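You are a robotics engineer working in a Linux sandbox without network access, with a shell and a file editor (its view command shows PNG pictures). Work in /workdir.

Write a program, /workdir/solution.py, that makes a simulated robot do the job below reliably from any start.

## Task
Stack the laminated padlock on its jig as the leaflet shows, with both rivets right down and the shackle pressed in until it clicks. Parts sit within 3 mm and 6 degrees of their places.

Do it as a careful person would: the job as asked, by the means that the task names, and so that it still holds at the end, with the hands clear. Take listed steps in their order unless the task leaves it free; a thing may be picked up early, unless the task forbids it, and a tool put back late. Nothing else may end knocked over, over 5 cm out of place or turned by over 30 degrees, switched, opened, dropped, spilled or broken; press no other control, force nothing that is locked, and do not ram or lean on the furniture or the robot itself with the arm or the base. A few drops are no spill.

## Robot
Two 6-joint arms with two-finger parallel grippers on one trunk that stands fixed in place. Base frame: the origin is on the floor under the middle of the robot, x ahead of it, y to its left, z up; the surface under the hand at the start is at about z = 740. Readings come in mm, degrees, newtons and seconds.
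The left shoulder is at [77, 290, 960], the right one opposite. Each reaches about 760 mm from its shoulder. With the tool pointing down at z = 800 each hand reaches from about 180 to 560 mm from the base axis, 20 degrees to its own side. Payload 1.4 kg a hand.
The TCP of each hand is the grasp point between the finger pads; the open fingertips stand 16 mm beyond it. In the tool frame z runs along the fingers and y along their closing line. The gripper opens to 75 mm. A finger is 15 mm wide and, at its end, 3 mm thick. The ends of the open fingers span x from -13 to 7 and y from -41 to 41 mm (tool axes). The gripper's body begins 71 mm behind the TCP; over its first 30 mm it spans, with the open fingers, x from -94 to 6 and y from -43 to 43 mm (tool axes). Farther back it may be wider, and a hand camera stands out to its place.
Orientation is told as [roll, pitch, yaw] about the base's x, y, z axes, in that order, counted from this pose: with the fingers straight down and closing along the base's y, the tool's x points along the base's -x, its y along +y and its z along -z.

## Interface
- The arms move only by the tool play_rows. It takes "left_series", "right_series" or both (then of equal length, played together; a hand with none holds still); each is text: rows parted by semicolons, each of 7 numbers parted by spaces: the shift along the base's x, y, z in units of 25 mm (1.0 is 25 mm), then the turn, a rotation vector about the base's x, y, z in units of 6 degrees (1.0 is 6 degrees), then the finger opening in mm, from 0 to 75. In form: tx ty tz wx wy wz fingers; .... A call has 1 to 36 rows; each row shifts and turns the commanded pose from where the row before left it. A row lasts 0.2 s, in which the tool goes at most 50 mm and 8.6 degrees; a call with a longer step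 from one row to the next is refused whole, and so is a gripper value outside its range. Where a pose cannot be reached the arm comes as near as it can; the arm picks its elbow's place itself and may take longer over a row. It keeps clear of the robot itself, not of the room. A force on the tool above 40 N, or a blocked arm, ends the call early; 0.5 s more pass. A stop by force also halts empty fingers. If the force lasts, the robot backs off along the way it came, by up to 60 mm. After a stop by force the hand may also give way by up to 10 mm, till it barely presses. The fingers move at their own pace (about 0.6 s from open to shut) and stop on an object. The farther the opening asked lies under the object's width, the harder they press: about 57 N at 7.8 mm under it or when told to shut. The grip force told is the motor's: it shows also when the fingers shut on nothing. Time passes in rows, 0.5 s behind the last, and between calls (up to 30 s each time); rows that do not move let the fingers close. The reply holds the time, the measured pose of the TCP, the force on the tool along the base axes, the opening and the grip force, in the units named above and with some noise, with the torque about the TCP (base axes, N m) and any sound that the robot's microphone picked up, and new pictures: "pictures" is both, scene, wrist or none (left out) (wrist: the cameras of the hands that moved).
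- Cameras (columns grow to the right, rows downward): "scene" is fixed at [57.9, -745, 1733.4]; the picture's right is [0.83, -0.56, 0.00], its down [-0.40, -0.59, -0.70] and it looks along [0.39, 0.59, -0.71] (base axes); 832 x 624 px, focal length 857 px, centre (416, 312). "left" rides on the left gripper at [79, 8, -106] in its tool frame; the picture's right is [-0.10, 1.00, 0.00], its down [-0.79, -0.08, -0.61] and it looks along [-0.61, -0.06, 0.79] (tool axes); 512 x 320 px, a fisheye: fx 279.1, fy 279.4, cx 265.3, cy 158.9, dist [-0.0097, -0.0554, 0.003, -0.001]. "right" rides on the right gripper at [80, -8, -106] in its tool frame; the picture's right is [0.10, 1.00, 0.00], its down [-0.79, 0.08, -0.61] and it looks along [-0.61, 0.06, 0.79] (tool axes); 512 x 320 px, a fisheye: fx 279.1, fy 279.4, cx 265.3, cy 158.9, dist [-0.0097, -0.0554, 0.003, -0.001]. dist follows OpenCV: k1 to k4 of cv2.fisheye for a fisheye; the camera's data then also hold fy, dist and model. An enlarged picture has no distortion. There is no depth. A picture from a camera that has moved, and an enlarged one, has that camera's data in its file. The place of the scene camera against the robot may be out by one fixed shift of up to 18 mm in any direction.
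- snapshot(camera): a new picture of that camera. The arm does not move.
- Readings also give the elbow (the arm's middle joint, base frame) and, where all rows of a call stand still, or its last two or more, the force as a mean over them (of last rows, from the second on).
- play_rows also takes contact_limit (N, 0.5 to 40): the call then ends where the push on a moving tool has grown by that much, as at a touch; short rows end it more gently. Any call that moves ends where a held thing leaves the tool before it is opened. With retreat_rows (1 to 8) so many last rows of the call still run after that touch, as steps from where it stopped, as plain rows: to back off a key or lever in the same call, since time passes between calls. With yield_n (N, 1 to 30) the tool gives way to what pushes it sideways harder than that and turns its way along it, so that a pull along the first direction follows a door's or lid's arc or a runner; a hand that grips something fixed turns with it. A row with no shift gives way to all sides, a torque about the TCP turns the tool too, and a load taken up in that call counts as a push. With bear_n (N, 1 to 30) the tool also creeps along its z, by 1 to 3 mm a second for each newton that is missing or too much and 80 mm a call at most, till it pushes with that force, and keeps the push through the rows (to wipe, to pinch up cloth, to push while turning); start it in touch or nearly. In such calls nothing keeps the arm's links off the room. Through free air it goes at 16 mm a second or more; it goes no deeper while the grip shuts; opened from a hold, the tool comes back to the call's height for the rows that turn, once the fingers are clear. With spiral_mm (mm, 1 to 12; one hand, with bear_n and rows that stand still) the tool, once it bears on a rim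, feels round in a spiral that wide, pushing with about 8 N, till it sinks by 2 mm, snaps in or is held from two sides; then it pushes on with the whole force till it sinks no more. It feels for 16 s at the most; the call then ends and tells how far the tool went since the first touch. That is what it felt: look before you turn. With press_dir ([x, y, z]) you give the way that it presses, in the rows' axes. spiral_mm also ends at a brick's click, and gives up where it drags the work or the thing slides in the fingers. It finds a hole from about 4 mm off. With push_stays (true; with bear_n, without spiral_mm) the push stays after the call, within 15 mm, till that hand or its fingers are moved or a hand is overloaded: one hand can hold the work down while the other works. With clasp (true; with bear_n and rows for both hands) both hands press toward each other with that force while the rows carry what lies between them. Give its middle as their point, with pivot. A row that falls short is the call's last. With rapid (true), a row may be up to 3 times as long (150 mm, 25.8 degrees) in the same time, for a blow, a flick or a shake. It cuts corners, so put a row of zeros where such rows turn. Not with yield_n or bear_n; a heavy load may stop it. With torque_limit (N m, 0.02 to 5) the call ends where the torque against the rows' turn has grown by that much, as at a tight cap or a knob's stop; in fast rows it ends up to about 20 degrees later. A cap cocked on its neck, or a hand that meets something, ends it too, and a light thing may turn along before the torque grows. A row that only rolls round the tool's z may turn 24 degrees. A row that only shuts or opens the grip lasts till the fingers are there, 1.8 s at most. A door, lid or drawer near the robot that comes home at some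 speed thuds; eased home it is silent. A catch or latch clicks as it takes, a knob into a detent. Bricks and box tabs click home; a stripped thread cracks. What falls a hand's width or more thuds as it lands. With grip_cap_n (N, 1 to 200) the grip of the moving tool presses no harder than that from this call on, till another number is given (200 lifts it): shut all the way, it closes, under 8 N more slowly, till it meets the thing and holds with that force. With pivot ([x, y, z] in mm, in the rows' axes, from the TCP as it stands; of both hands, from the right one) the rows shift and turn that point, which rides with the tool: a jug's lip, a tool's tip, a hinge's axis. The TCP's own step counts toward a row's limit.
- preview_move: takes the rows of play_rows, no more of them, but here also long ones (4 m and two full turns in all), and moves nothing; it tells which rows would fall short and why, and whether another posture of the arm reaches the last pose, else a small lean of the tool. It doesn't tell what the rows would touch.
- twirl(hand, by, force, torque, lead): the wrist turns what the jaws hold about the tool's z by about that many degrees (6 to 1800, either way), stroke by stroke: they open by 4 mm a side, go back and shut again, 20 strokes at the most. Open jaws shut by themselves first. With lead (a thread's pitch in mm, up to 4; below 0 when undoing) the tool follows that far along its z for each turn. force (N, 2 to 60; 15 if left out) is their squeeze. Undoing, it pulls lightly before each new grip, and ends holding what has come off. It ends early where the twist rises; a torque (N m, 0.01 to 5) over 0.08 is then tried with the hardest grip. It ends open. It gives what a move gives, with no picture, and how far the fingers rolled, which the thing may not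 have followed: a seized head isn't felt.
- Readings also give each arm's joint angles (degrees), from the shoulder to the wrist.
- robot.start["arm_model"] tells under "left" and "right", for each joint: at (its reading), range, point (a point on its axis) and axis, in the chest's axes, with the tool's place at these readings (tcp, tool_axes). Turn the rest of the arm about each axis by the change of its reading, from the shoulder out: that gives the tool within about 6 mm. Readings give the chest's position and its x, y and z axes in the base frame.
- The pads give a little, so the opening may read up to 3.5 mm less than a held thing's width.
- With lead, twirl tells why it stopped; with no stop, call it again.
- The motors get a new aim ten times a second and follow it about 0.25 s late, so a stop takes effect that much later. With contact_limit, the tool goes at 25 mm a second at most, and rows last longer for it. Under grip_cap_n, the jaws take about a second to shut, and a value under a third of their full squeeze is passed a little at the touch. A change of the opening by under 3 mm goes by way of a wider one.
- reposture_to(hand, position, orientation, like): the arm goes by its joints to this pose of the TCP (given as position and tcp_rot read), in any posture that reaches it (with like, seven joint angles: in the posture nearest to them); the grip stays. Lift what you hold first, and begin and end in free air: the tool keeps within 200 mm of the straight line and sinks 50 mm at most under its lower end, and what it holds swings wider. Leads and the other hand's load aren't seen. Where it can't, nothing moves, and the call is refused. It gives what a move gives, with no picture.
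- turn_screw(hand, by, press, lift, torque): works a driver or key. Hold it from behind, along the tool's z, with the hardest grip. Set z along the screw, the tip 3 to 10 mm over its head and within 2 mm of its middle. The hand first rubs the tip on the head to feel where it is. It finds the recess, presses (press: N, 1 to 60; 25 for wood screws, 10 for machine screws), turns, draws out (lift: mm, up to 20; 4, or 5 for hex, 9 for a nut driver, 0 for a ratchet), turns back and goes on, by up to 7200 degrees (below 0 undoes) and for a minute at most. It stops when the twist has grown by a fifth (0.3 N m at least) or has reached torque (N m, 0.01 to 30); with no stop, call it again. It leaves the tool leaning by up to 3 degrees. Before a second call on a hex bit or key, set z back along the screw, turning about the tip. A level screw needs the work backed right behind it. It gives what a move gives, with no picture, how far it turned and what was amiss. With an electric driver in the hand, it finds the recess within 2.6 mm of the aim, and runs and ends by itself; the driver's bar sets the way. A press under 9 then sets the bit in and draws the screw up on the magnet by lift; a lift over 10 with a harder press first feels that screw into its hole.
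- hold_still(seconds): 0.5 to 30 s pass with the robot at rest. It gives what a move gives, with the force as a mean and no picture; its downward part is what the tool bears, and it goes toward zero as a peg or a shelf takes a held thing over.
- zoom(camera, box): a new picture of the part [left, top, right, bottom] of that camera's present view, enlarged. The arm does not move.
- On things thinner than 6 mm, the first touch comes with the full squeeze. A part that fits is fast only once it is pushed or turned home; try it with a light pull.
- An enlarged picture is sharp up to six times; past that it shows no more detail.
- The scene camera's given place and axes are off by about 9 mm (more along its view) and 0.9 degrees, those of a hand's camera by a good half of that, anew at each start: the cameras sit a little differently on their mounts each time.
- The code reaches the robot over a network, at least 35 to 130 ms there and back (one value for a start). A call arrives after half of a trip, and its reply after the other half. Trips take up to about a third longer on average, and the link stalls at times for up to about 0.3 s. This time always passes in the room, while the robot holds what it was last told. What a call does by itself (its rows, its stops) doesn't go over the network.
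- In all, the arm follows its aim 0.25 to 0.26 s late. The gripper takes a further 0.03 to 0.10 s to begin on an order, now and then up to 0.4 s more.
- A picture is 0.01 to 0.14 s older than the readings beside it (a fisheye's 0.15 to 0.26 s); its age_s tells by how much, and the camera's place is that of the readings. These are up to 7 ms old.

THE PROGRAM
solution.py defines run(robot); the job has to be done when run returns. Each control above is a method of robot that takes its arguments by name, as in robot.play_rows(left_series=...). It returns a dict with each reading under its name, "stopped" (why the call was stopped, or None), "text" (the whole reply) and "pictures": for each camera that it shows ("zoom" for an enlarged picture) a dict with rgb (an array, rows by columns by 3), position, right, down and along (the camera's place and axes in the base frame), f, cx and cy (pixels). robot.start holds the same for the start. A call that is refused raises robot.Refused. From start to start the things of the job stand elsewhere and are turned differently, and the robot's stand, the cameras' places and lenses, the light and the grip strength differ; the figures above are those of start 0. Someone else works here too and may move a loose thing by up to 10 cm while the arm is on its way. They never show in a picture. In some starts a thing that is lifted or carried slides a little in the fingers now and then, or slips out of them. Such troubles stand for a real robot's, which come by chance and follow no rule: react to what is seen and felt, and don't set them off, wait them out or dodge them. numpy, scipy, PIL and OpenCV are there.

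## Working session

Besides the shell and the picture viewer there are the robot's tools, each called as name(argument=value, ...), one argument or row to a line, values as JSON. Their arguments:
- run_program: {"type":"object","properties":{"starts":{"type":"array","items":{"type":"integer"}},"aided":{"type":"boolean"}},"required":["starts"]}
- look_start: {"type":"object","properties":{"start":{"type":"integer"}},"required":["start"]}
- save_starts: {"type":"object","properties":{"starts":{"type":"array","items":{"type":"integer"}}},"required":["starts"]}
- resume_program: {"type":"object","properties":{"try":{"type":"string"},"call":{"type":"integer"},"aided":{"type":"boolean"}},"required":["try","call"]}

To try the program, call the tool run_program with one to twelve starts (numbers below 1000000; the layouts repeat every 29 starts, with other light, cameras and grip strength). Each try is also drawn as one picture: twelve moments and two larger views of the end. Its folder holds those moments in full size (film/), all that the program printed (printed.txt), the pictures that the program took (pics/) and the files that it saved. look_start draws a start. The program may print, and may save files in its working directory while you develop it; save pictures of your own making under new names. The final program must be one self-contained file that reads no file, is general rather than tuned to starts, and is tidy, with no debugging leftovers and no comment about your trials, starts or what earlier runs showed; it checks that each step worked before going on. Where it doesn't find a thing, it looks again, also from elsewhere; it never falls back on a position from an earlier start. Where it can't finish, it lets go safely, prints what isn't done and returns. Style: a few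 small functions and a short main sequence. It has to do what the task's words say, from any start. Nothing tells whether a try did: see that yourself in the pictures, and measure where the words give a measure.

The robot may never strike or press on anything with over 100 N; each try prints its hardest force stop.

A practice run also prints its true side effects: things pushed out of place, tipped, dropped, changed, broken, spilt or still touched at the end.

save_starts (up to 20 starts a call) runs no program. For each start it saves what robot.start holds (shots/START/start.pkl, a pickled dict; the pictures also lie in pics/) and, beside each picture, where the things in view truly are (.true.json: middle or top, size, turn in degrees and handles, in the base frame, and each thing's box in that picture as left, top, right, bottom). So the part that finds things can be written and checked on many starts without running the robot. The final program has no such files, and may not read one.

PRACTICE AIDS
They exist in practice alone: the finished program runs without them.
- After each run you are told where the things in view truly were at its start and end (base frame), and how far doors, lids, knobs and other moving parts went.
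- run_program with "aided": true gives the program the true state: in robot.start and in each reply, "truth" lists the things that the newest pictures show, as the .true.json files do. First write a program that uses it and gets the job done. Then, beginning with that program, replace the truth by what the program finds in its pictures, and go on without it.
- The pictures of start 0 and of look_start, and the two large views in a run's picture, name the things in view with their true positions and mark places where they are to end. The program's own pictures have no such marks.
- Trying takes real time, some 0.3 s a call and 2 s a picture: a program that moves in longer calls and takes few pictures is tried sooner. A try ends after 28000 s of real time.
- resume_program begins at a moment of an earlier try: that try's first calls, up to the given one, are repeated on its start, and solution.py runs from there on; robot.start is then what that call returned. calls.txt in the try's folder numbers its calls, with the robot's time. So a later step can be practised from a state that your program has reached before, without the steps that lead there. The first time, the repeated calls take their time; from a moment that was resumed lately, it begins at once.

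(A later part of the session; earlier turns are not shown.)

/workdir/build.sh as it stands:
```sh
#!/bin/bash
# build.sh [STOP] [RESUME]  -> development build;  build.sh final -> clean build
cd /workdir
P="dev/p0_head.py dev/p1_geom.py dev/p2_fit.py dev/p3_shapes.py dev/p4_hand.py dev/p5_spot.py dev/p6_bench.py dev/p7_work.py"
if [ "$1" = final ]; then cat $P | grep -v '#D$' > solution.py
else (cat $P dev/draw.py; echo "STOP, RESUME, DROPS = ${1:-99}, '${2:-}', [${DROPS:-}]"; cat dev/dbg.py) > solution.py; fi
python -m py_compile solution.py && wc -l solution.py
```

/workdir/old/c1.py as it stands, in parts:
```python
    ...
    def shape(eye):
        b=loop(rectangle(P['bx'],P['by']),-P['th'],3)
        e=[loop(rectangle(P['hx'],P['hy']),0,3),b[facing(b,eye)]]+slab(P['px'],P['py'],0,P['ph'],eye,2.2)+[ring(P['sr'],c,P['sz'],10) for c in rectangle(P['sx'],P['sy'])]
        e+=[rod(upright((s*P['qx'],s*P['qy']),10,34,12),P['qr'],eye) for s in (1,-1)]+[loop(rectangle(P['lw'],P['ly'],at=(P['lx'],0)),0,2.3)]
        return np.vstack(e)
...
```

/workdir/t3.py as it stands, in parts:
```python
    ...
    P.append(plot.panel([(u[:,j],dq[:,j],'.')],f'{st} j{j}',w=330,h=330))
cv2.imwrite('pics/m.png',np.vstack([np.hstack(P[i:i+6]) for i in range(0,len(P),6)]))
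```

run_program(
  starts=[110,111,112,113,114,115,116,117,118,119,120,121],
)

```text
start 110: the program ran to its end; ended at 562 s after 464 calls; force stops 0; side effects: none; picture: runs/037_start110/film.png
truly, at the start (base frame, mm): keyhole plate middle [465.0, 83.0, 760.0], turned -91.0 degrees; core plate middle [462.0, 166.0, 760.0], turned -90.0 degrees; core plate middle [590.0, 73.0, 760.0], turned -87.0 degrees; core plate middle [523.0, 162.0, 760.0], turned -88.0 degrees; latch plate middle [590.0, 166.0, 760.0], turned -90.0 degrees; shackle plate middle [525.0, 68.0, 760.0], turned -86.0 degrees; lock cylinder middle [527.0, -170.0, 758.0], turned -98.0 degrees; locking bar middle [557.0, -235.0, 750.0], turned -86.0 degrees; rivet middle [476.0, -255.0, 765.0], turned -90.0 degrees; rivet middle [524.0, -255.0, 765.0], turned -90.0 degrees; shackle middle [562.0, -184.0, 780.0], turned -90.0 degrees; lock case middle [458.0, -384.0, 761.0], turned -86.0 degrees; dead bolt middle [536.0, -374.0, 757.0], turned -90.0 degrees; cover plate middle [608.0, -384.0, 759.0], turned -90.0 degrees; bolt keep middle [536.0, -458.0, 758.0], turned -90.0 degrees
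truly, at the end (base frame, mm): keyhole plate middle [506.0, -47.0, 758.0], turned -90.0 degrees; core plate middle [506.0, -47.0, 763.0], turned -90.0 degrees; core plate middle [506.0, -47.0, 773.0], turned -90.0 degrees; core plate middle [506.0, -47.0, 768.0], turned -90.0 degrees; latch plate middle [506.0, -47.0, 778.0], turned -90.0 degrees; shackle plate middle [506.0, -47.0, 784.0], turned -90.0 degrees; lock cylinder middle [506.0, -47.0, 771.0], turned -98.0 degrees; locking bar middle [506.0, -47.0, 778.0], turned -90.0 degrees; rivet middle [497.0, -22.0, 773.0], turned -89.0 degrees; rivet middle [516.0, -72.0, 773.0], turned -88.0 degrees; shackle middle [506.0, -47.0, 793.0], turned -90.0 degrees; lock case middle [458.0, -384.0, 761.0], turned -86.0 degrees; dead bolt middle [536.0, -374.0, 757.0], turned -90.0 degrees; bolt keep middle [536.0, -458.0, 758.0], turned -90.0 degrees; cover plate middle [608.0, -384.0, 759.0], turned -90.0 degrees

start 111: the program ran to its end; ended at 489 s after 413 calls; force stops 0; side effects: none; picture: runs/037_start111/film.png
truly, at the start (base frame, mm): keyhole plate middle [465.0, 81.0, 760.0], turned -90.0 degrees; core plate middle [462.0, 166.0, 760.0], turned -90.0 degrees; core plate middle [590.0, 70.0, 760.0], turned -90.0 degrees; core plate middle [526.0, 166.0, 760.0], turned -90.0 degrees; latch plate middle [590.0, 166.0, 760.0], turned -90.0 degrees; shackle plate middle [526.0, 66.0, 760.0], turned -79.0 degrees; lock cylinder middle [528.0, -184.0, 758.0], turned -54.0 degrees; locking bar middle [492.0, -199.0, 750.0], turned -85.0 degrees; rivet middle [476.0, -255.0, 765.0], turned -90.0 degrees; rivet middle [524.0, -255.0, 765.0], turned -90.0 degrees; shackle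 middle [562.0, -184.0, 780.0], turned -90.0 degrees; lock case middle [458.0, -384.0, 761.0], turned -86.0 degrees; dead bolt middle [536.0, -374.0, 757.0], turned -90.0 degrees; bolt keep middle [536.0, -458.0, 758.0], turned -90.0 degrees; cover plate middle [608.0, -384.0, 759.0], turned -90.0 degrees
truly, at the end (base frame, mm): keyhole plate middle [506.0, -47.0, 758.0], turned -90.0 degrees; core plate middle [506.0, -47.0, 763.0], turned -90.0 degrees; core plate middle [506.0, -47.0, 773.0], turned -90.0 degrees; core plate middle [506.0, -47.0, 768.0], turned -90.0 degrees; latch plate middle [506.0, -47.0, 778.0], turned -90.0 degrees; shackle plate middle [506.0, -47.0, 784.0], turned -90.0 degrees; lock cylinder middle [506.0, -46.0, 771.0], turned -56.0 degrees; locking bar middle [506.0, -46.0, 778.0], turned -90.0 degrees; rivet middle [497.0, -22.0, 773.0], turned -90.0 degrees; rivet middle [515.0, -72.0, 773.0], turned -90.0 degrees; shackle middle [506.0, -47.0, 793.0], turned -91.0 degrees; lock case middle [458.0, -384.0, 761.0], turned -86.0 degrees; dead bolt middle [536.0, -374.0, 757.0], turned -90.0 degrees; bolt keep middle [536.0, -458.0, 758.0], turned -90.0 degrees; cover plate middle [608.0, -384.0, 759.0], turned -90.0 degrees

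start 112: the program ran to its end; ended at 505 s after 443 calls; force stops 0; side effects: none; picture: runs/037_start112/film.png
truly, at the start (base frame, mm): keyhole plate middle [462.0, 70.0, 760.0], turned -90.0 degrees; core plate middle [462.0, 166.0, 760.0], turned -90.0 degrees; core plate middle [590.0, 70.0, 760.0], turned -90.0 degrees; core plate middle [526.0, 166.0, 760.0], turned -90.0 degrees; latch plate middle [588.0, 169.0, 760.0], turned -87.0 degrees; shackle plate middle [524.0, 80.0, 760.0], turned -84.0 degrees; lock cylinder middle [509.0, -172.0, 758.0], turned -91.0 degrees; locking bar middle [476.0, -207.0, 760.0], turned -90.0 degrees; rivet middle [476.0, -255.0, 765.0], turned -90.0 degrees; rivet middle [524.0, -255.0, 765.0], turned -90.0 degrees; shackle middle [562.0, -184.0, 780.0], turned -90.0 degrees; lock case middle [458.0, -384.0, 761.0], turned -86.0 degrees; dead bolt middle [536.0, -374.0, 757.0], turned -90.0 degrees
truly, at the end (base frame, mm): keyhole plate middle [506.0, -47.0, 758.0], turned -90.0 degrees; core plate middle [506.0, -47.0, 763.0], turned -90.0 degrees; core plate middle [506.0, -47.0, 773.0], turned -90.0 degrees; core plate middle [506.0, -47.0, 768.0], turned -90.0 degrees; latch plate middle [506.0, -47.0, 778.0], turned -90.0 degrees; shackle plate middle [506.0, -47.0, 784.0], turned -90.0 degrees; lock cylinder middle [506.0, -47.0, 771.0], turned -91.0 degrees; locking bar middle [507.0, -47.0, 778.0], turned -90.0 degrees; rivet middle [497.0, -22.0, 773.0], turned -90.0 degrees; rivet middle [516.0, -72.0, 773.0], turned -90.0 degrees; shackle middle [506.0, -47.0, 793.0], turned -90.0 degrees; lock case middle [458.0, -384.0, 761.0], turned -86.0 degrees; dead bolt middle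 [536.0, -374.0, 757.0], turned -90.0 degrees; bolt keep middle [536.0, -458.0, 758.0], turned -90.0 degrees; cover plate middle [608.0, -384.0, 759.0], turned -90.0 degrees

start 113: the program ran to its end; ended at 675 s after 615 calls; force stops 0; side effects: none; picture: runs/037_start113/film.png
truly, at the start (base frame, mm): keyhole plate middle [462.0, 70.0, 760.0], turned -90.0 degrees; core plate middle [462.0, 166.0, 760.0], turned -90.0 degrees; core plate middle [590.0, 70.0, 760.0], turned -90.0 degrees; core plate middle [530.0, 170.0, 760.0], turned -92.0 degrees; latch plate middle [590.0, 166.0, 760.0], turned -90.0 degrees; shackle plate middle [529.0, 75.0, 760.0], turned -95.0 degrees; lock cylinder middle [513.0, -164.0, 758.0], turned -83.0 degrees; locking bar middle [489.0, -209.0, 750.0], turned -94.0 degrees; rivet middle [476.0, -255.0, 765.0], turned -90.0 degrees; rivet middle [524.0, -255.0, 765.0], turned -90.0 degrees; shackle middle [562.0, -184.0, 780.0], turned -90.0 degrees; lock case middle [458.0, -384.0, 761.0], turned -86.0 degrees; dead bolt middle [536.0, -374.0, 757.0], turned -90.0 degrees
truly, at the end (base frame, mm): keyhole plate middle [506.0, -47.0, 758.0], turned -90.0 degrees; core plate middle [506.0, -47.0, 763.0], turned -90.0 degrees; core plate middle [506.0, -47.0, 773.0], turned -90.0 degrees; core plate middle [506.0, -47.0, 768.0], turned -90.0 degrees; latch plate middle [506.0, -48.0, 778.0], turned -90.0 degrees; shackle plate middle [506.0, -47.0, 784.0], turned -90.0 degrees; rivet middle [497.0, -22.0, 773.0], turned -90.0 degrees; rivet middle [516.0, -72.0, 773.0], turned -90.0 degrees; shackle middle [506.0, -48.0, 793.0], turned -90.0 degrees; lock case middle [458.0, -384.0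, 761.0], turned -86.0 degrees; dead bolt middle [536.0, -374.0, 757.0], turned -90.0 degrees; bolt keep middle [536.0, -458.0, 758.0], turned -90.0 degrees; cover plate middle [608.0, -384.0, 759.0], turned -90.0 degrees

start 114: the program ran to its end; ended at 462 s after 387 calls; force stops 0; side effects: none; picture: runs/037_start114/film.png
truly, at the start (base frame, mm): keyhole plate middle [465.0, 70.0, 760.0], turned -97.0 degrees; core plate middle [462.0, 166.0, 760.0], turned -90.0 degrees; core plate middle [590.0, 70.0, 760.0], turned -90.0 degrees; core plate middle [527.0, 164.0, 760.0], turned -92.0 degrees; latch plate middle [590.0, 166.0, 760.0], turned -90.0 degrees; shackle plate middle [526.0, 70.0, 760.0], turned -90.0 degrees; lock cylinder middle [519.0, -176.0, 758.0], turned -112.0 degrees; locking bar middle [522.0, -220.0, 750.0], turned -112.0 degrees; rivet middle [476.0, -255.0, 765.0], turned -90.0 degrees; rivet middle [524.0, -255.0, 765.0], turned -90.0 degrees; shackle middle [562.0, -184.0, 780.0], turned -90.0 degrees; lock case middle [458.0, -384.0, 761.0], turned -86.0 degrees; dead bolt middle [536.0, -374.0, 757.0], turned -90.0 degrees; cover plate middle [608.0, -384.0, 759.0], turned -90.0 degrees
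truly, at the end (base frame, mm): keyhole plate middle [506.0, -47.0, 758.0], turned -90.0 degrees; core plate middle [506.0, -47.0, 763.0], turned -90.0 degrees; core plate middle [506.0, -47.0, 773.0], turned -90.0 degrees; core plate middle [506.0, -47.0, 768.0], turned -90.0 degrees; latch plate middle [506.0, -47.0, 778.0], turned -90.0 degrees; shackle plate middle [506.0, -48.0, 784.0], turned -90.0 degrees; locking bar middle [506.0, -48.0, 778.0], turned -92.0 degrees; rivet middle [496.0, -22.0, 773.0], turned -88.0 degrees; rivet middle [515.0, -73.0, 773.0], turned -91.0 degrees; shackle middle [506.0, -48.0, 793.0], turned -90.0 degrees; lock case middle [458.0, -384.0, 761.0], turned -86.0 degrees; dead bolt middle [536.0, -374.0, 757.0], turned -90.0 degrees; bolt keep middle [536.0, -458.0, 758.0], turned -90.0 degrees; cover plate middle [608.0, -384.0, 759.0], turned -90.0 degrees

start 115: the program ran to its end; ended at 596 s after 494 calls; force stops 0; side effects: none; picture: runs/037_start115/film.png
truly, at the start (base frame, mm): keyhole plate middle [462.0, 68.0, 760.0], turned -91.0 degrees; core plate middle [462.0, 166.0, 760.0], turned -90.0 degrees; core plate middle [590.0, 70.0, 760.0], turned -90.0 degrees; core plate middle [526.0, 166.0, 760.0], turned -90.0 degrees; latch plate middle [589.0, 166.0, 760.0], turned -90.0 degrees; shackle plate middle [526.0, 70.0, 760.0], turned -90.0 degrees; lock cylinder middle [523.0, -178.0, 758.0], turned -71.0 degrees; locking bar middle [488.0, -174.0, 750.0], turned -88.0 degrees; rivet middle [476.0, -255.0, 765.0], turned -90.0 degrees; rivet middle [524.0, -255.0, 765.0], turned -90.0 degrees; shackle middle [562.0, -184.0, 780.0], turned -90.0 degrees; lock case middle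 [458.0, -384.0, 761.0], turned -86.0 degrees; dead bolt middle [536.0, -374.0, 757.0], turned -90.0 degrees; cover plate middle [608.0, -384.0, 759.0], turned -90.0 degrees
truly, at the end (base frame, mm): keyhole plate middle [506.0, -47.0, 758.0], turned -90.0 degrees; core plate middle [506.0, -47.0, 763.0], turned -90.0 degrees; core plate middle [506.0, -47.0, 773.0], turned -90.0 degrees; core plate middle [506.0, -47.0, 768.0], turned -90.0 degrees; latch plate middle [506.0, -47.0, 778.0], turned -90.0 degrees; shackle plate middle [506.0, -47.0, 784.0], turned -90.0 degrees; lock cylinder middle [506.0, -47.0, 771.0], turned -74.0 degrees; locking bar middle [506.0, -48.0, 778.0], turned -90.0 degrees; rivet middle [497.0, -22.0, 773.0], turned -90.0 degrees; rivet middle [516.0, -72.0, 773.0], turned -89.0 degrees; shackle middle [506.0, -48.0, 793.0], turned -90.0 degrees; lock case middle [458.0, -384.0, 761.0], turned -86.0 degrees; dead bolt middle [536.0, -374.0, 757.0], turned -90.0 degrees; bolt keep middle [536.0, -458.0, 758.0], turned -90.0 degrees; cover plate middle [608.0, -384.0, 759.0], turned -90.0 degrees
Trying again: stopped in row 10 (left hand): the held thing left the tool; the commanded pose is now the measured one.
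Trying again: stopped in row 9 (right hand): the held thing left the tool; the commanded pose is now the measured one.

start 116: the program ran to its end; ended at 534 s after 489 calls; force stops 0; side effects: none; picture: runs/037_start116/film.png
truly, at the start (base frame, mm): keyhole plate middle [462.0, 70.0, 760.0], turned -90.0 degrees; core plate middle [462.0, 166.0, 760.0], turned -90.0 degrees; core plate middle [590.0, 70.0, 760.0], turned -90.0 degrees; core plate middle [526.0, 166.0, 760.0], turned -90.0 degrees; latch plate middle [590.0, 166.0, 760.0], turned -90.0 degrees; shackle plate middle [526.0, 70.0, 760.0], turned -90.0 degrees; lock cylinder middle [521.0, -189.0, 758.0], turned -115.0 degrees; locking bar middle [478.0, -208.0, 760.0], turned -86.0 degrees; rivet middle [476.0, -255.0, 765.0], turned -90.0 degrees; rivet middle [524.0, -255.0, 765.0], turned -90.0 degrees; shackle middle [562.0, -184.0, 780.0], turned -90.0 degrees; lock case middle [458.0, -384.0, 761.0], turned -86.0 degrees; dead bolt middle [536.0, -374.0, 757.0], turned -90.0 degrees; cover plate middle [608.0, -384.0, 759.0], turned -90.0 degrees; bolt keep middle [536.0, -458.0, 758.0], turned -90.0 degrees
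truly, at the end (base frame, mm): keyhole plate middle [506.0, -47.0, 758.0], turned -90.0 degrees; core plate middle [506.0, -47.0, 763.0], turned -90.0 degrees; core plate middle [506.0, -47.0, 773.0], turned -90.0 degrees; core plate middle [507.0, -47.0, 768.0], turned -90.0 degrees; latch plate middle [506.0, -47.0, 778.0], turned -90.0 degrees; shackle plate middle [506.0, -47.0, 784.0], turned -90.0 degrees; rivet middle [497.0, -22.0, 773.0], turned -90.0 degrees; rivet middle [515.0, -72.0, 773.0], turned -90.0 degrees; shackle middle [506.0, -47.0, 793.0], turned -90.0 degrees; lock case middle [458.0, -384.0, 761.0], turned -86.0 degrees; dead bolt middle [536.0, -374.0, 757.0], turned -90.0 degrees; bolt keep middle [536.0, -458.0, 758.0], turned -90.0 degrees; cover plate middle [608.0, -384.0, 759.0], turned -90.0 degrees

start 117: the program ran to its end; ended at 524 s after 452 calls; force stops 0; side effects: none; picture: runs/037_start117/film.png
truly, at the start (base frame, mm): keyhole plate middle [462.0, 70.0, 760.0], turned -90.0 degrees; core plate middle [465.0, 165.0, 760.0], turned -93.0 degrees; core plate middle [588.0, 75.0, 760.0], turned -86.0 degrees; core plate middle [526.0, 166.0, 760.0], turned -90.0 degrees; latch plate middle [590.0, 166.0, 760.0], turned -90.0 degrees; shackle plate middle [525.0, 64.0, 760.0], turned -89.0 degrees; lock cylinder middle [510.0, -208.0, 758.0], turned -99.0 degrees; locking bar middle [513.0, -165.0, 750.0], turned -88.0 degrees; rivet middle [476.0, -255.0, 765.0], turned -90.0 degrees; rivet middle [524.0, -255.0, 765.0], turned -90.0 degrees; shackle middle [562.0, -184.0, 780.0], turned -90.0 degrees; lock case middle [458.0, -384.0, 761.0], turned -86.0 degrees; dead bolt middle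 [536.0, -374.0, 757.0], turned -90.0 degrees
truly, at the end (base frame, mm): keyhole plate middle [506.0, -47.0, 758.0], turned -90.0 degrees; core plate middle [506.0, -47.0, 763.0], turned -90.0 degrees; core plate middle [506.0, -47.0, 768.0], turned -90.0 degrees; core plate middle [506.0, -47.0, 773.0], turned -90.0 degrees; latch plate middle [506.0, -47.0, 778.0], turned -90.0 degrees; shackle plate middle [506.0, -47.0, 784.0], turned -91.0 degrees; lock cylinder middle [506.0, -47.0, 771.0], turned -102.0 degrees; locking bar middle [506.0, -47.0, 778.0], turned -90.0 degrees; rivet middle [497.0, -22.0, 773.0], turned -90.0 degrees; rivet middle [515.0, -72.0, 773.0], turned -91.0 degrees; shackle middle [506.0, -47.0, 793.0], turned -90.0 degrees; lock case middle [458.0, -384.0, 761.0], turned -86.0 degrees; dead bolt middle [536.0, -374.0, 757.0], turned -90.0 degrees; bolt keep middle [536.0, -458.0, 758.0], turned -90.0 degrees; cover plate middle [608.0, -384.0, 759.0], turned -90.0 degrees; padlock leaflet middle [741.0, -89.0, 873.0], turned -93.0 degrees

start 118: the program ran to its end; ended at 598 s after 541 calls; force stops 0; side effects: none; picture: runs/037_start118/film.png
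truly, at the start (base frame, mm): keyhole plate middle [462.0, 70.0, 760.0], turned -90.0 degrees; core plate middle [462.0, 163.0, 760.0], turned -88.0 degrees; core plate middle [591.0, 84.0, 760.0], turned -89.0 degrees; core plate middle [526.0, 166.0, 760.0], turned -90.0 degrees; latch plate middle [591.0, 169.0, 760.0], turned -93.0 degrees; shackle plate middle [523.0, 64.0, 760.0], turned -91.0 degrees; lock cylinder middle [518.0, -169.0, 758.0], turned -87.0 degrees; locking bar middle [492.0, -205.0, 750.0], turned -82.0 degrees; rivet middle [476.0, -255.0, 765.0], turned -90.0 degrees; rivet middle [524.0, -255.0, 765.0], turned -90.0 degrees; shackle middle [562.0, -184.0, 780.0], turned -90.0 degrees; lock case middle [458.0, -384.0, 761.0], turned -86.0 degrees; dead bolt middle [536.0, -374.0, 757.0], turned -90.0 degrees; cover plate middle [608.0, -384.0, 759.0], turned -90.0 degrees
truly, at the end (base frame, mm): keyhole plate middle [506.0, -47.0, 758.0], turned -90.0 degrees; core plate middle [506.0, -47.0, 763.0], turned -90.0 degrees; core plate middle [506.0, -47.0, 768.0], turned -90.0 degrees; core plate middle [506.0, -47.0, 773.0], turned -90.0 degrees; latch plate middle [506.0, -47.0, 778.0], turned -90.0 degrees; shackle plate middle [506.0, -47.0, 784.0], turned -90.0 degrees; lock cylinder middle [506.0, -47.0, 771.0], turned -88.0 degrees; locking bar middle [506.0, -48.0, 778.0], turned -90.0 degrees; rivet middle [497.0, -22.0, 773.0], turned -90.0 degrees; rivet middle [516.0, -73.0, 773.0], turned -90.0 degrees; shackle middle [506.0, -47.0, 793.0], turned -90.0 degrees; lock case middle [458.0, -384.0, 761.0], turned -86.0 degrees; dead bolt middle [536.0, -374.0, 757.0], turned -90.0 degrees; bolt keep middle [536.0, -458.0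, 758.0], turned -90.0 degrees; cover plate middle [608.0, -384.0, 759.0], turned -90.0 degrees

start 119: the program ran to its end; ended at 605 s after 537 calls; force stops 0; side effects: none; picture: runs/037_start119/film.png
truly, at the start (base frame, mm): keyhole plate middle [462.0, 70.0, 760.0], turned -90.0 degrees; core plate middle [462.0, 166.0, 760.0], turned -90.0 degrees; core plate middle [590.0, 70.0, 760.0], turned -90.0 degrees; core plate middle [523.0, 172.0, 760.0], turned -91.0 degrees; latch plate middle [590.0, 172.0, 760.0], turned -89.0 degrees; shackle plate middle [526.0, 70.0, 760.0], turned -90.0 degrees; lock cylinder middle [495.0, -168.0, 758.0], turned -80.0 degrees; locking bar middle [497.0, -213.0, 750.0], turned -100.0 degrees; rivet middle [476.0, -255.0, 765.0], turned -90.0 degrees; rivet middle [524.0, -255.0, 765.0], turned -90.0 degrees; shackle middle [562.0, -184.0, 780.0], turned -90.0 degrees; lock case middle [458.0, -384.0, 761.0], turned -86.0 degrees; dead bolt middle [536.0, -374.0, 757.0], turned -90.0 degrees
truly, at the end (base frame, mm): keyhole plate middle [506.0, -47.0, 758.0], turned -90.0 degrees; core plate middle [506.0, -47.0, 763.0], turned -90.0 degrees; core plate middle [506.0, -47.0, 773.0], turned -90.0 degrees; core plate middle [506.0, -47.0, 768.0], turned -90.0 degrees; latch plate middle [506.0, -47.0, 778.0], turned -90.0 degrees; shackle plate middle [506.0, -47.0, 784.0], turned -90.0 degrees; lock cylinder middle [506.0, -47.0, 771.0], turned -79.0 degrees; locking bar middle [506.0, -47.0, 778.0], turned -90.0 degrees; rivet middle [497.0, -22.0, 773.0], turned -90.0 degrees; rivet middle [515.0, -72.0, 773.0], turned -90.0 degrees; shackle middle [506.0, -47.0, 793.0],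 turned -90.0 degrees; lock case middle [458.0, -384.0, 761.0], turned -86.0 degrees; dead bolt middle [536.0, -374.0, 757.0], turned -90.0 degrees; bolt keep middle [536.0, -458.0, 758.0], turned -90.0 degrees; cover plate middle [608.0, -384.0, 759.0], turned -90.0 degrees

start 120: the program ran to its end; ended at 576 s after 495 calls; force stops 0; side effects: none; picture: runs/037_start120/film.png
truly, at the start (base frame, mm): keyhole plate middle [462.0, 70.0, 760.0], turned -90.0 degrees; core plate middle [462.0, 166.0, 760.0], turned -90.0 degrees; core plate middle [590.0, 70.0, 760.0], turned -90.0 degrees; core plate middle [526.0, 166.0, 760.0], turned -90.0 degrees; latch plate middle [590.0, 166.0, 760.0], turned -90.0 degrees; shackle plate middle [528.0, 64.0, 760.0], turned -86.0 degrees; lock cylinder middle [509.0, -170.0, 758.0], turned -71.0 degrees; locking bar middle [505.0, -223.0, 750.0], turned -86.0 degrees; rivet middle [476.0, -255.0, 765.0], turned -90.0 degrees; rivet middle [524.0, -255.0, 765.0], turned -90.0 degrees; shackle middle [562.0, -184.0, 780.0], turned -90.0 degrees; lock case middle [458.0, -384.0, 761.0], turned -86.0 degrees; dead bolt middle [536.0, -374.0, 757.0], turned -90.0 degrees; cover plate middle [608.0, -384.0, 759.0], turned -90.0 degrees; bolt keep middle [536.0, -458.0, 758.0], turned -90.0 degrees
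truly, at the end (base frame, mm): keyhole plate middle [506.0, -47.0, 758.0], turned -90.0 degrees; core plate middle [506.0, -47.0, 763.0], turned -90.0 degrees; core plate middle [506.0, -47.0, 773.0], turned -90.0 degrees; core plate middle [506.0, -47.0, 768.0], turned -90.0 degrees; latch plate middle [506.0, -47.0, 778.0], turned -90.0 degrees; shackle plate middle [506.0, -47.0, 784.0], turned -90.0 degrees; lock cylinder middle [506.0, -47.0, 771.0], turned -79.0 degrees; locking bar middle [506.0, -47.0, 778.0], turned -91.0 degrees; rivet middle [497.0, -22.0, 773.0], turned -92.0 degrees; rivet middle [516.0, -72.0, 773.0], turned -91.0 degrees; shackle middle [506.0, -47.0, 793.0], turned -91.0 degrees; lock case middle [458.0, -384.0, 761.0], turned -86.0 degrees; dead bolt middle [536.0, -374.0, 757.0], turned -90.0 degrees; bolt keep middle [536.0, -458.0, 758.0], turned -90.0 degrees; cover plate middle [608.0, -384.0, 759.0], turned -90.0 degrees
Trying again: stopped in row 9 (right hand): the held thing left the tool; the commanded pose is now the measured one.

start 121: the program ran to its end; ended at 548 s after 475 calls; force stops 0; side effects: none; picture: runs/037_start121/film.png
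truly, at the start (base frame, mm): keyhole plate middle [462.0, 70.0, 760.0], turned -90.0 degrees; core plate middle [461.0, 156.0, 760.0], turned -87.0 degrees; core plate middle [590.0, 70.0, 760.0], turned -90.0 degrees; core plate middle [526.0, 166.0, 760.0], turned -90.0 degrees; latch plate middle [590.0, 166.0, 760.0], turned -90.0 degrees; shackle plate middle [528.0, 66.0, 760.0], turned -94.0 degrees; lock cylinder middle [488.0, -161.0, 758.0], turned -97.0 degrees; locking bar middle [513.0, -203.0, 750.0], turned -61.0 degrees; rivet middle [476.0, -255.0, 765.0], turned -90.0 degrees; rivet middle [524.0, -255.0, 765.0], turned -90.0 degrees; shackle middle [562.0, -184.0, 780.0], turned -90.0 degrees; lock case middle [458.0, -384.0, 761.0], turned -86.0 degrees; dead bolt middle [536.0, -374.0, 757.0], turned -90.0 degrees
truly, at the end (base frame, mm): keyhole plate middle [506.0, -48.0, 758.0], turned -90.0 degrees; core plate middle [506.0, -47.0, 763.0], turned -90.0 degrees; core plate middle [506.0, -47.0, 773.0], turned -90.0 degrees; core plate middle [506.0, -47.0, 768.0], turned -90.0 degrees; latch plate middle [506.0, -47.0, 778.0], turned -90.0 degrees; shackle plate middle [506.0, -48.0, 784.0], turned -90.0 degrees; rivet middle [497.0, -23.0, 773.0], turned -90.0 degrees; rivet middle [516.0, -73.0, 773.0], turned -89.0 degrees; shackle middle [506.0, -48.0, 793.0], turned -90.0 degrees; lock case middle [458.0, -384.0, 761.0], turned -86.0 degrees; dead bolt middle [536.0, -374.0, 757.0], turned -90.0 degrees; bolt keep middle [536.0, -458.0, 758.0], turned -90.0 degrees; cover plate middle [608.0, -384.0, 759.0], turned -90.0 degrees
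```

```bash
cd /workdir && ls runs/037_start113 && ls runs/037_start113/film && head -5 runs/037_start113/calls.txt | cut -c1-200 && grep -c . runs/037_start113/calls.txt && grep -il snap runs/037_start1*/calls.txt | wc -l
```

```text
calls.txt
film
film.png
pics
printed.txt
solution.py
00_0s.png
01_33s.png
02_71s.png
03_95s.png
04_118s.png
05_155s.png
06_220s.png
07_276s.png
08_341s.png
09_424s.png
10_586s.png
11_675s.png
1 0.1 s zoom
2 0.4 s zoom
3 3.3 s play_rows
4 3.4 s zoom
5 4.9 s zoom
615
0
```

View /workdir/runs/037_start113/film.png

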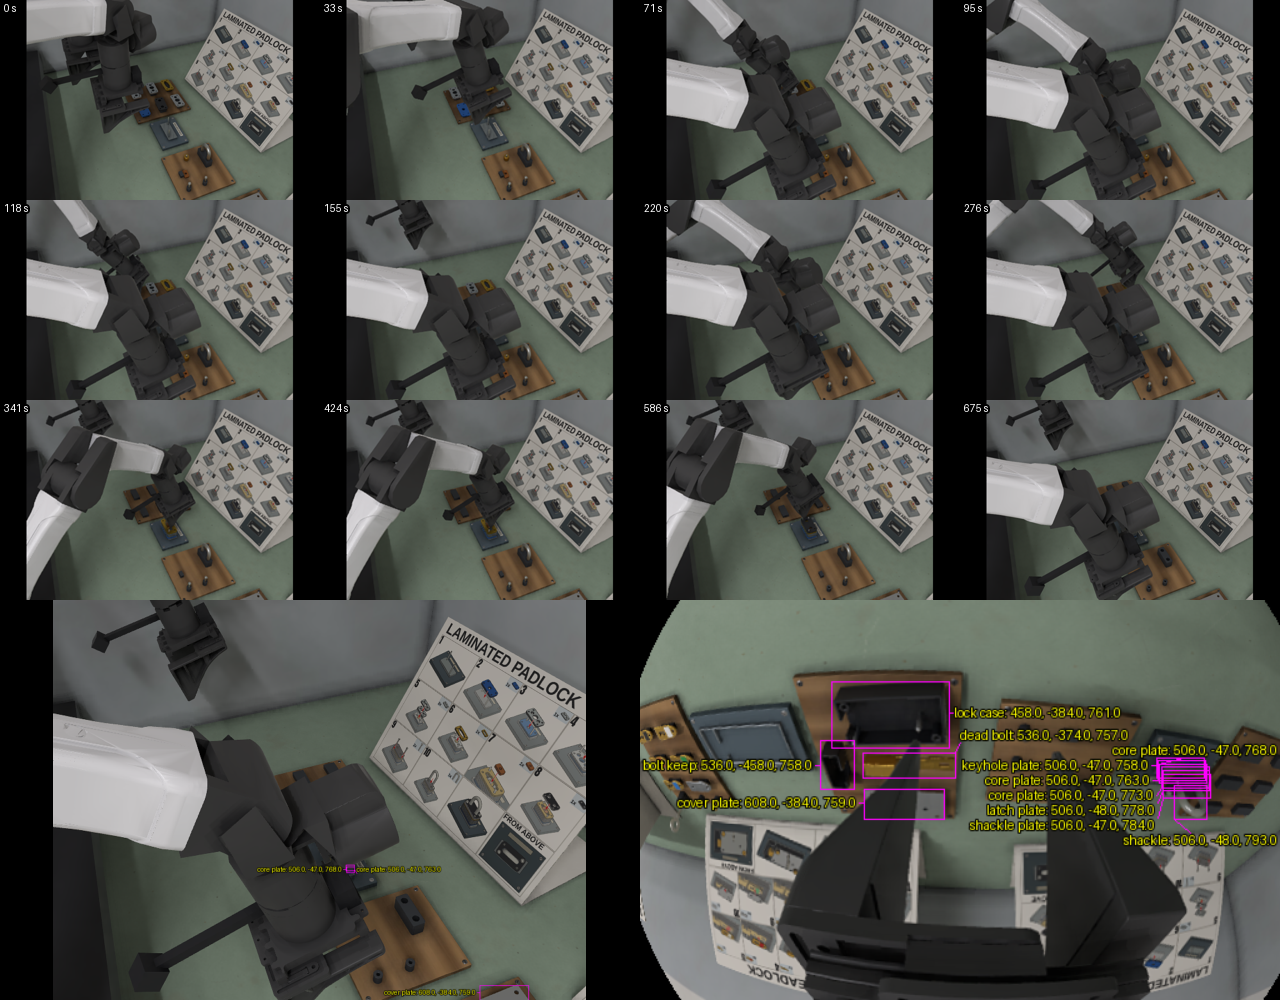

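```bash
cd /workdir && cat > chk.py <<'EOF'
# for clean runs: the pictures taken after letting go (a look that follows a long move with open fingers cannot be told from calls.txt, so pick by colour)
import sys,glob,cv2,numpy as np
rows=[]
for r in sys.argv[1:]:
    F=sorted(glob.glob(f'runs/{r}/pics/*_zoom.png')); S=[]
    for f in F:
        im=cv2.imread(f); h,w=im.shape[:2]; hsv=cv2.cvtColor(cv2.resize(im,(160,160)),cv2.COLOR_BGR2HSV); c=hsv[40:120,40:120]
        brass=((c[...,0]>17)&(c[...,0]<30)&(c[...,1]>140)).mean(); copper=((c[...,0]>5)&(c[...,0]<16)&(c[...,1]>140)).mean()
        S.append((brass,copper))
    S=np.array(S); n=len(F)
    k=np.flatnonzero((S[:,0]>.05)&(S[:,1]>.03)); k=k[k>n*.4]
    kk=k[-1] if len(k) else int(n*.65)
    cyl=[i for i in np.flatnonzero(S[:,0]>.02) if n*.15<i<n*.45]
    pick=[cyl[len(cyl)//2] if cyl else 0, cyl[-1] if cyl else 0,kk,n-1]
    ims=[]
    for i in pick:
        im=cv2.resize(cv2.imread(F[i]),(300,250)); cv2.putText(im,f'{r[-3:]} #{i}',(4,16),0,.55,(0,255,255),1); ims.append(im)
    rows.append(np.hstack(ims))
cv2.imwrite('pics/m.png',np.vstack(rows))
EOF
python chk.py 037_start113 037_start114 037_start116 037_start121
```

```text
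(no output)
```

View /workdir/pics/m.png

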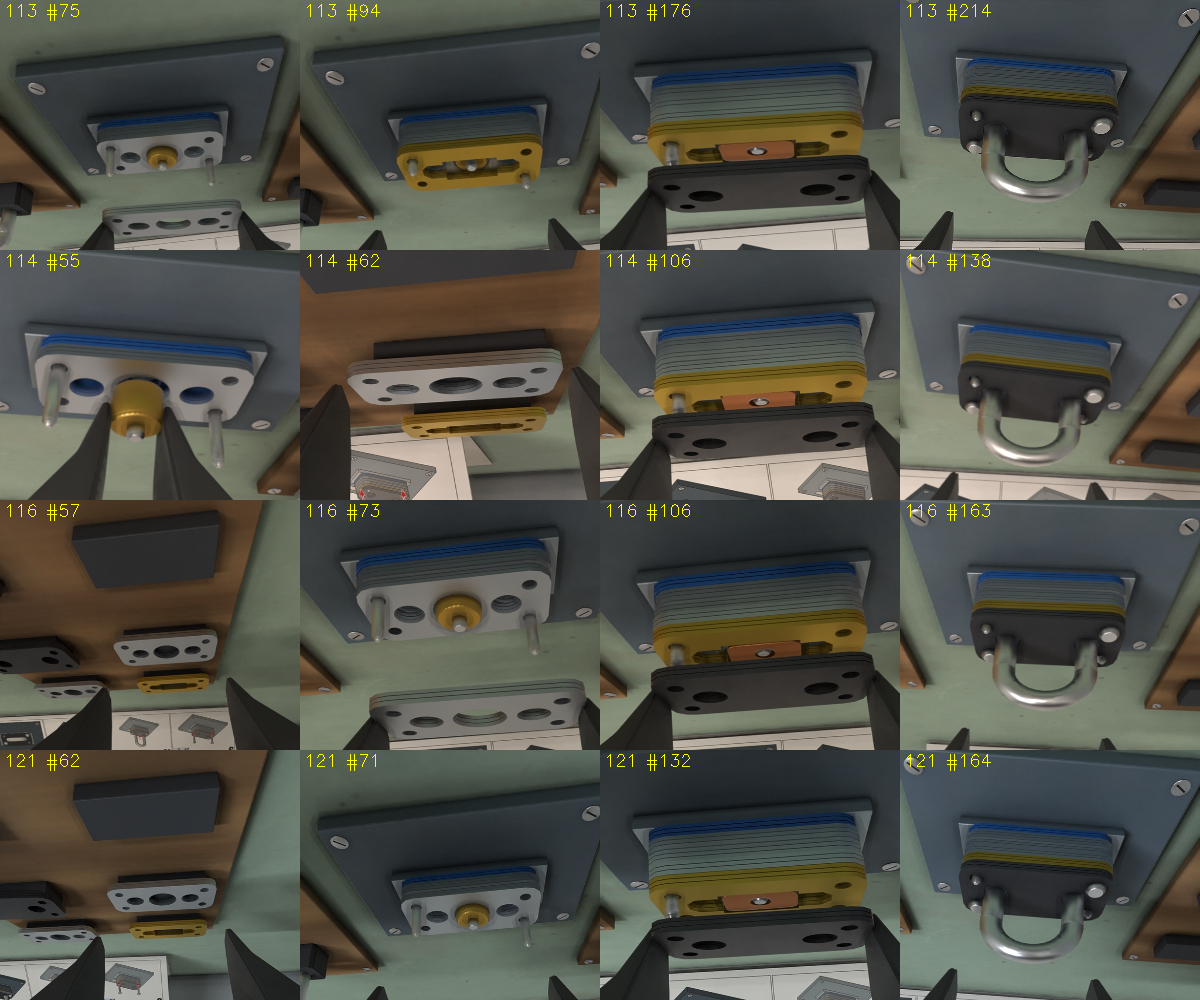

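```bash
cd /workdir && ./build.sh
```

```text
1593 solution.py
```

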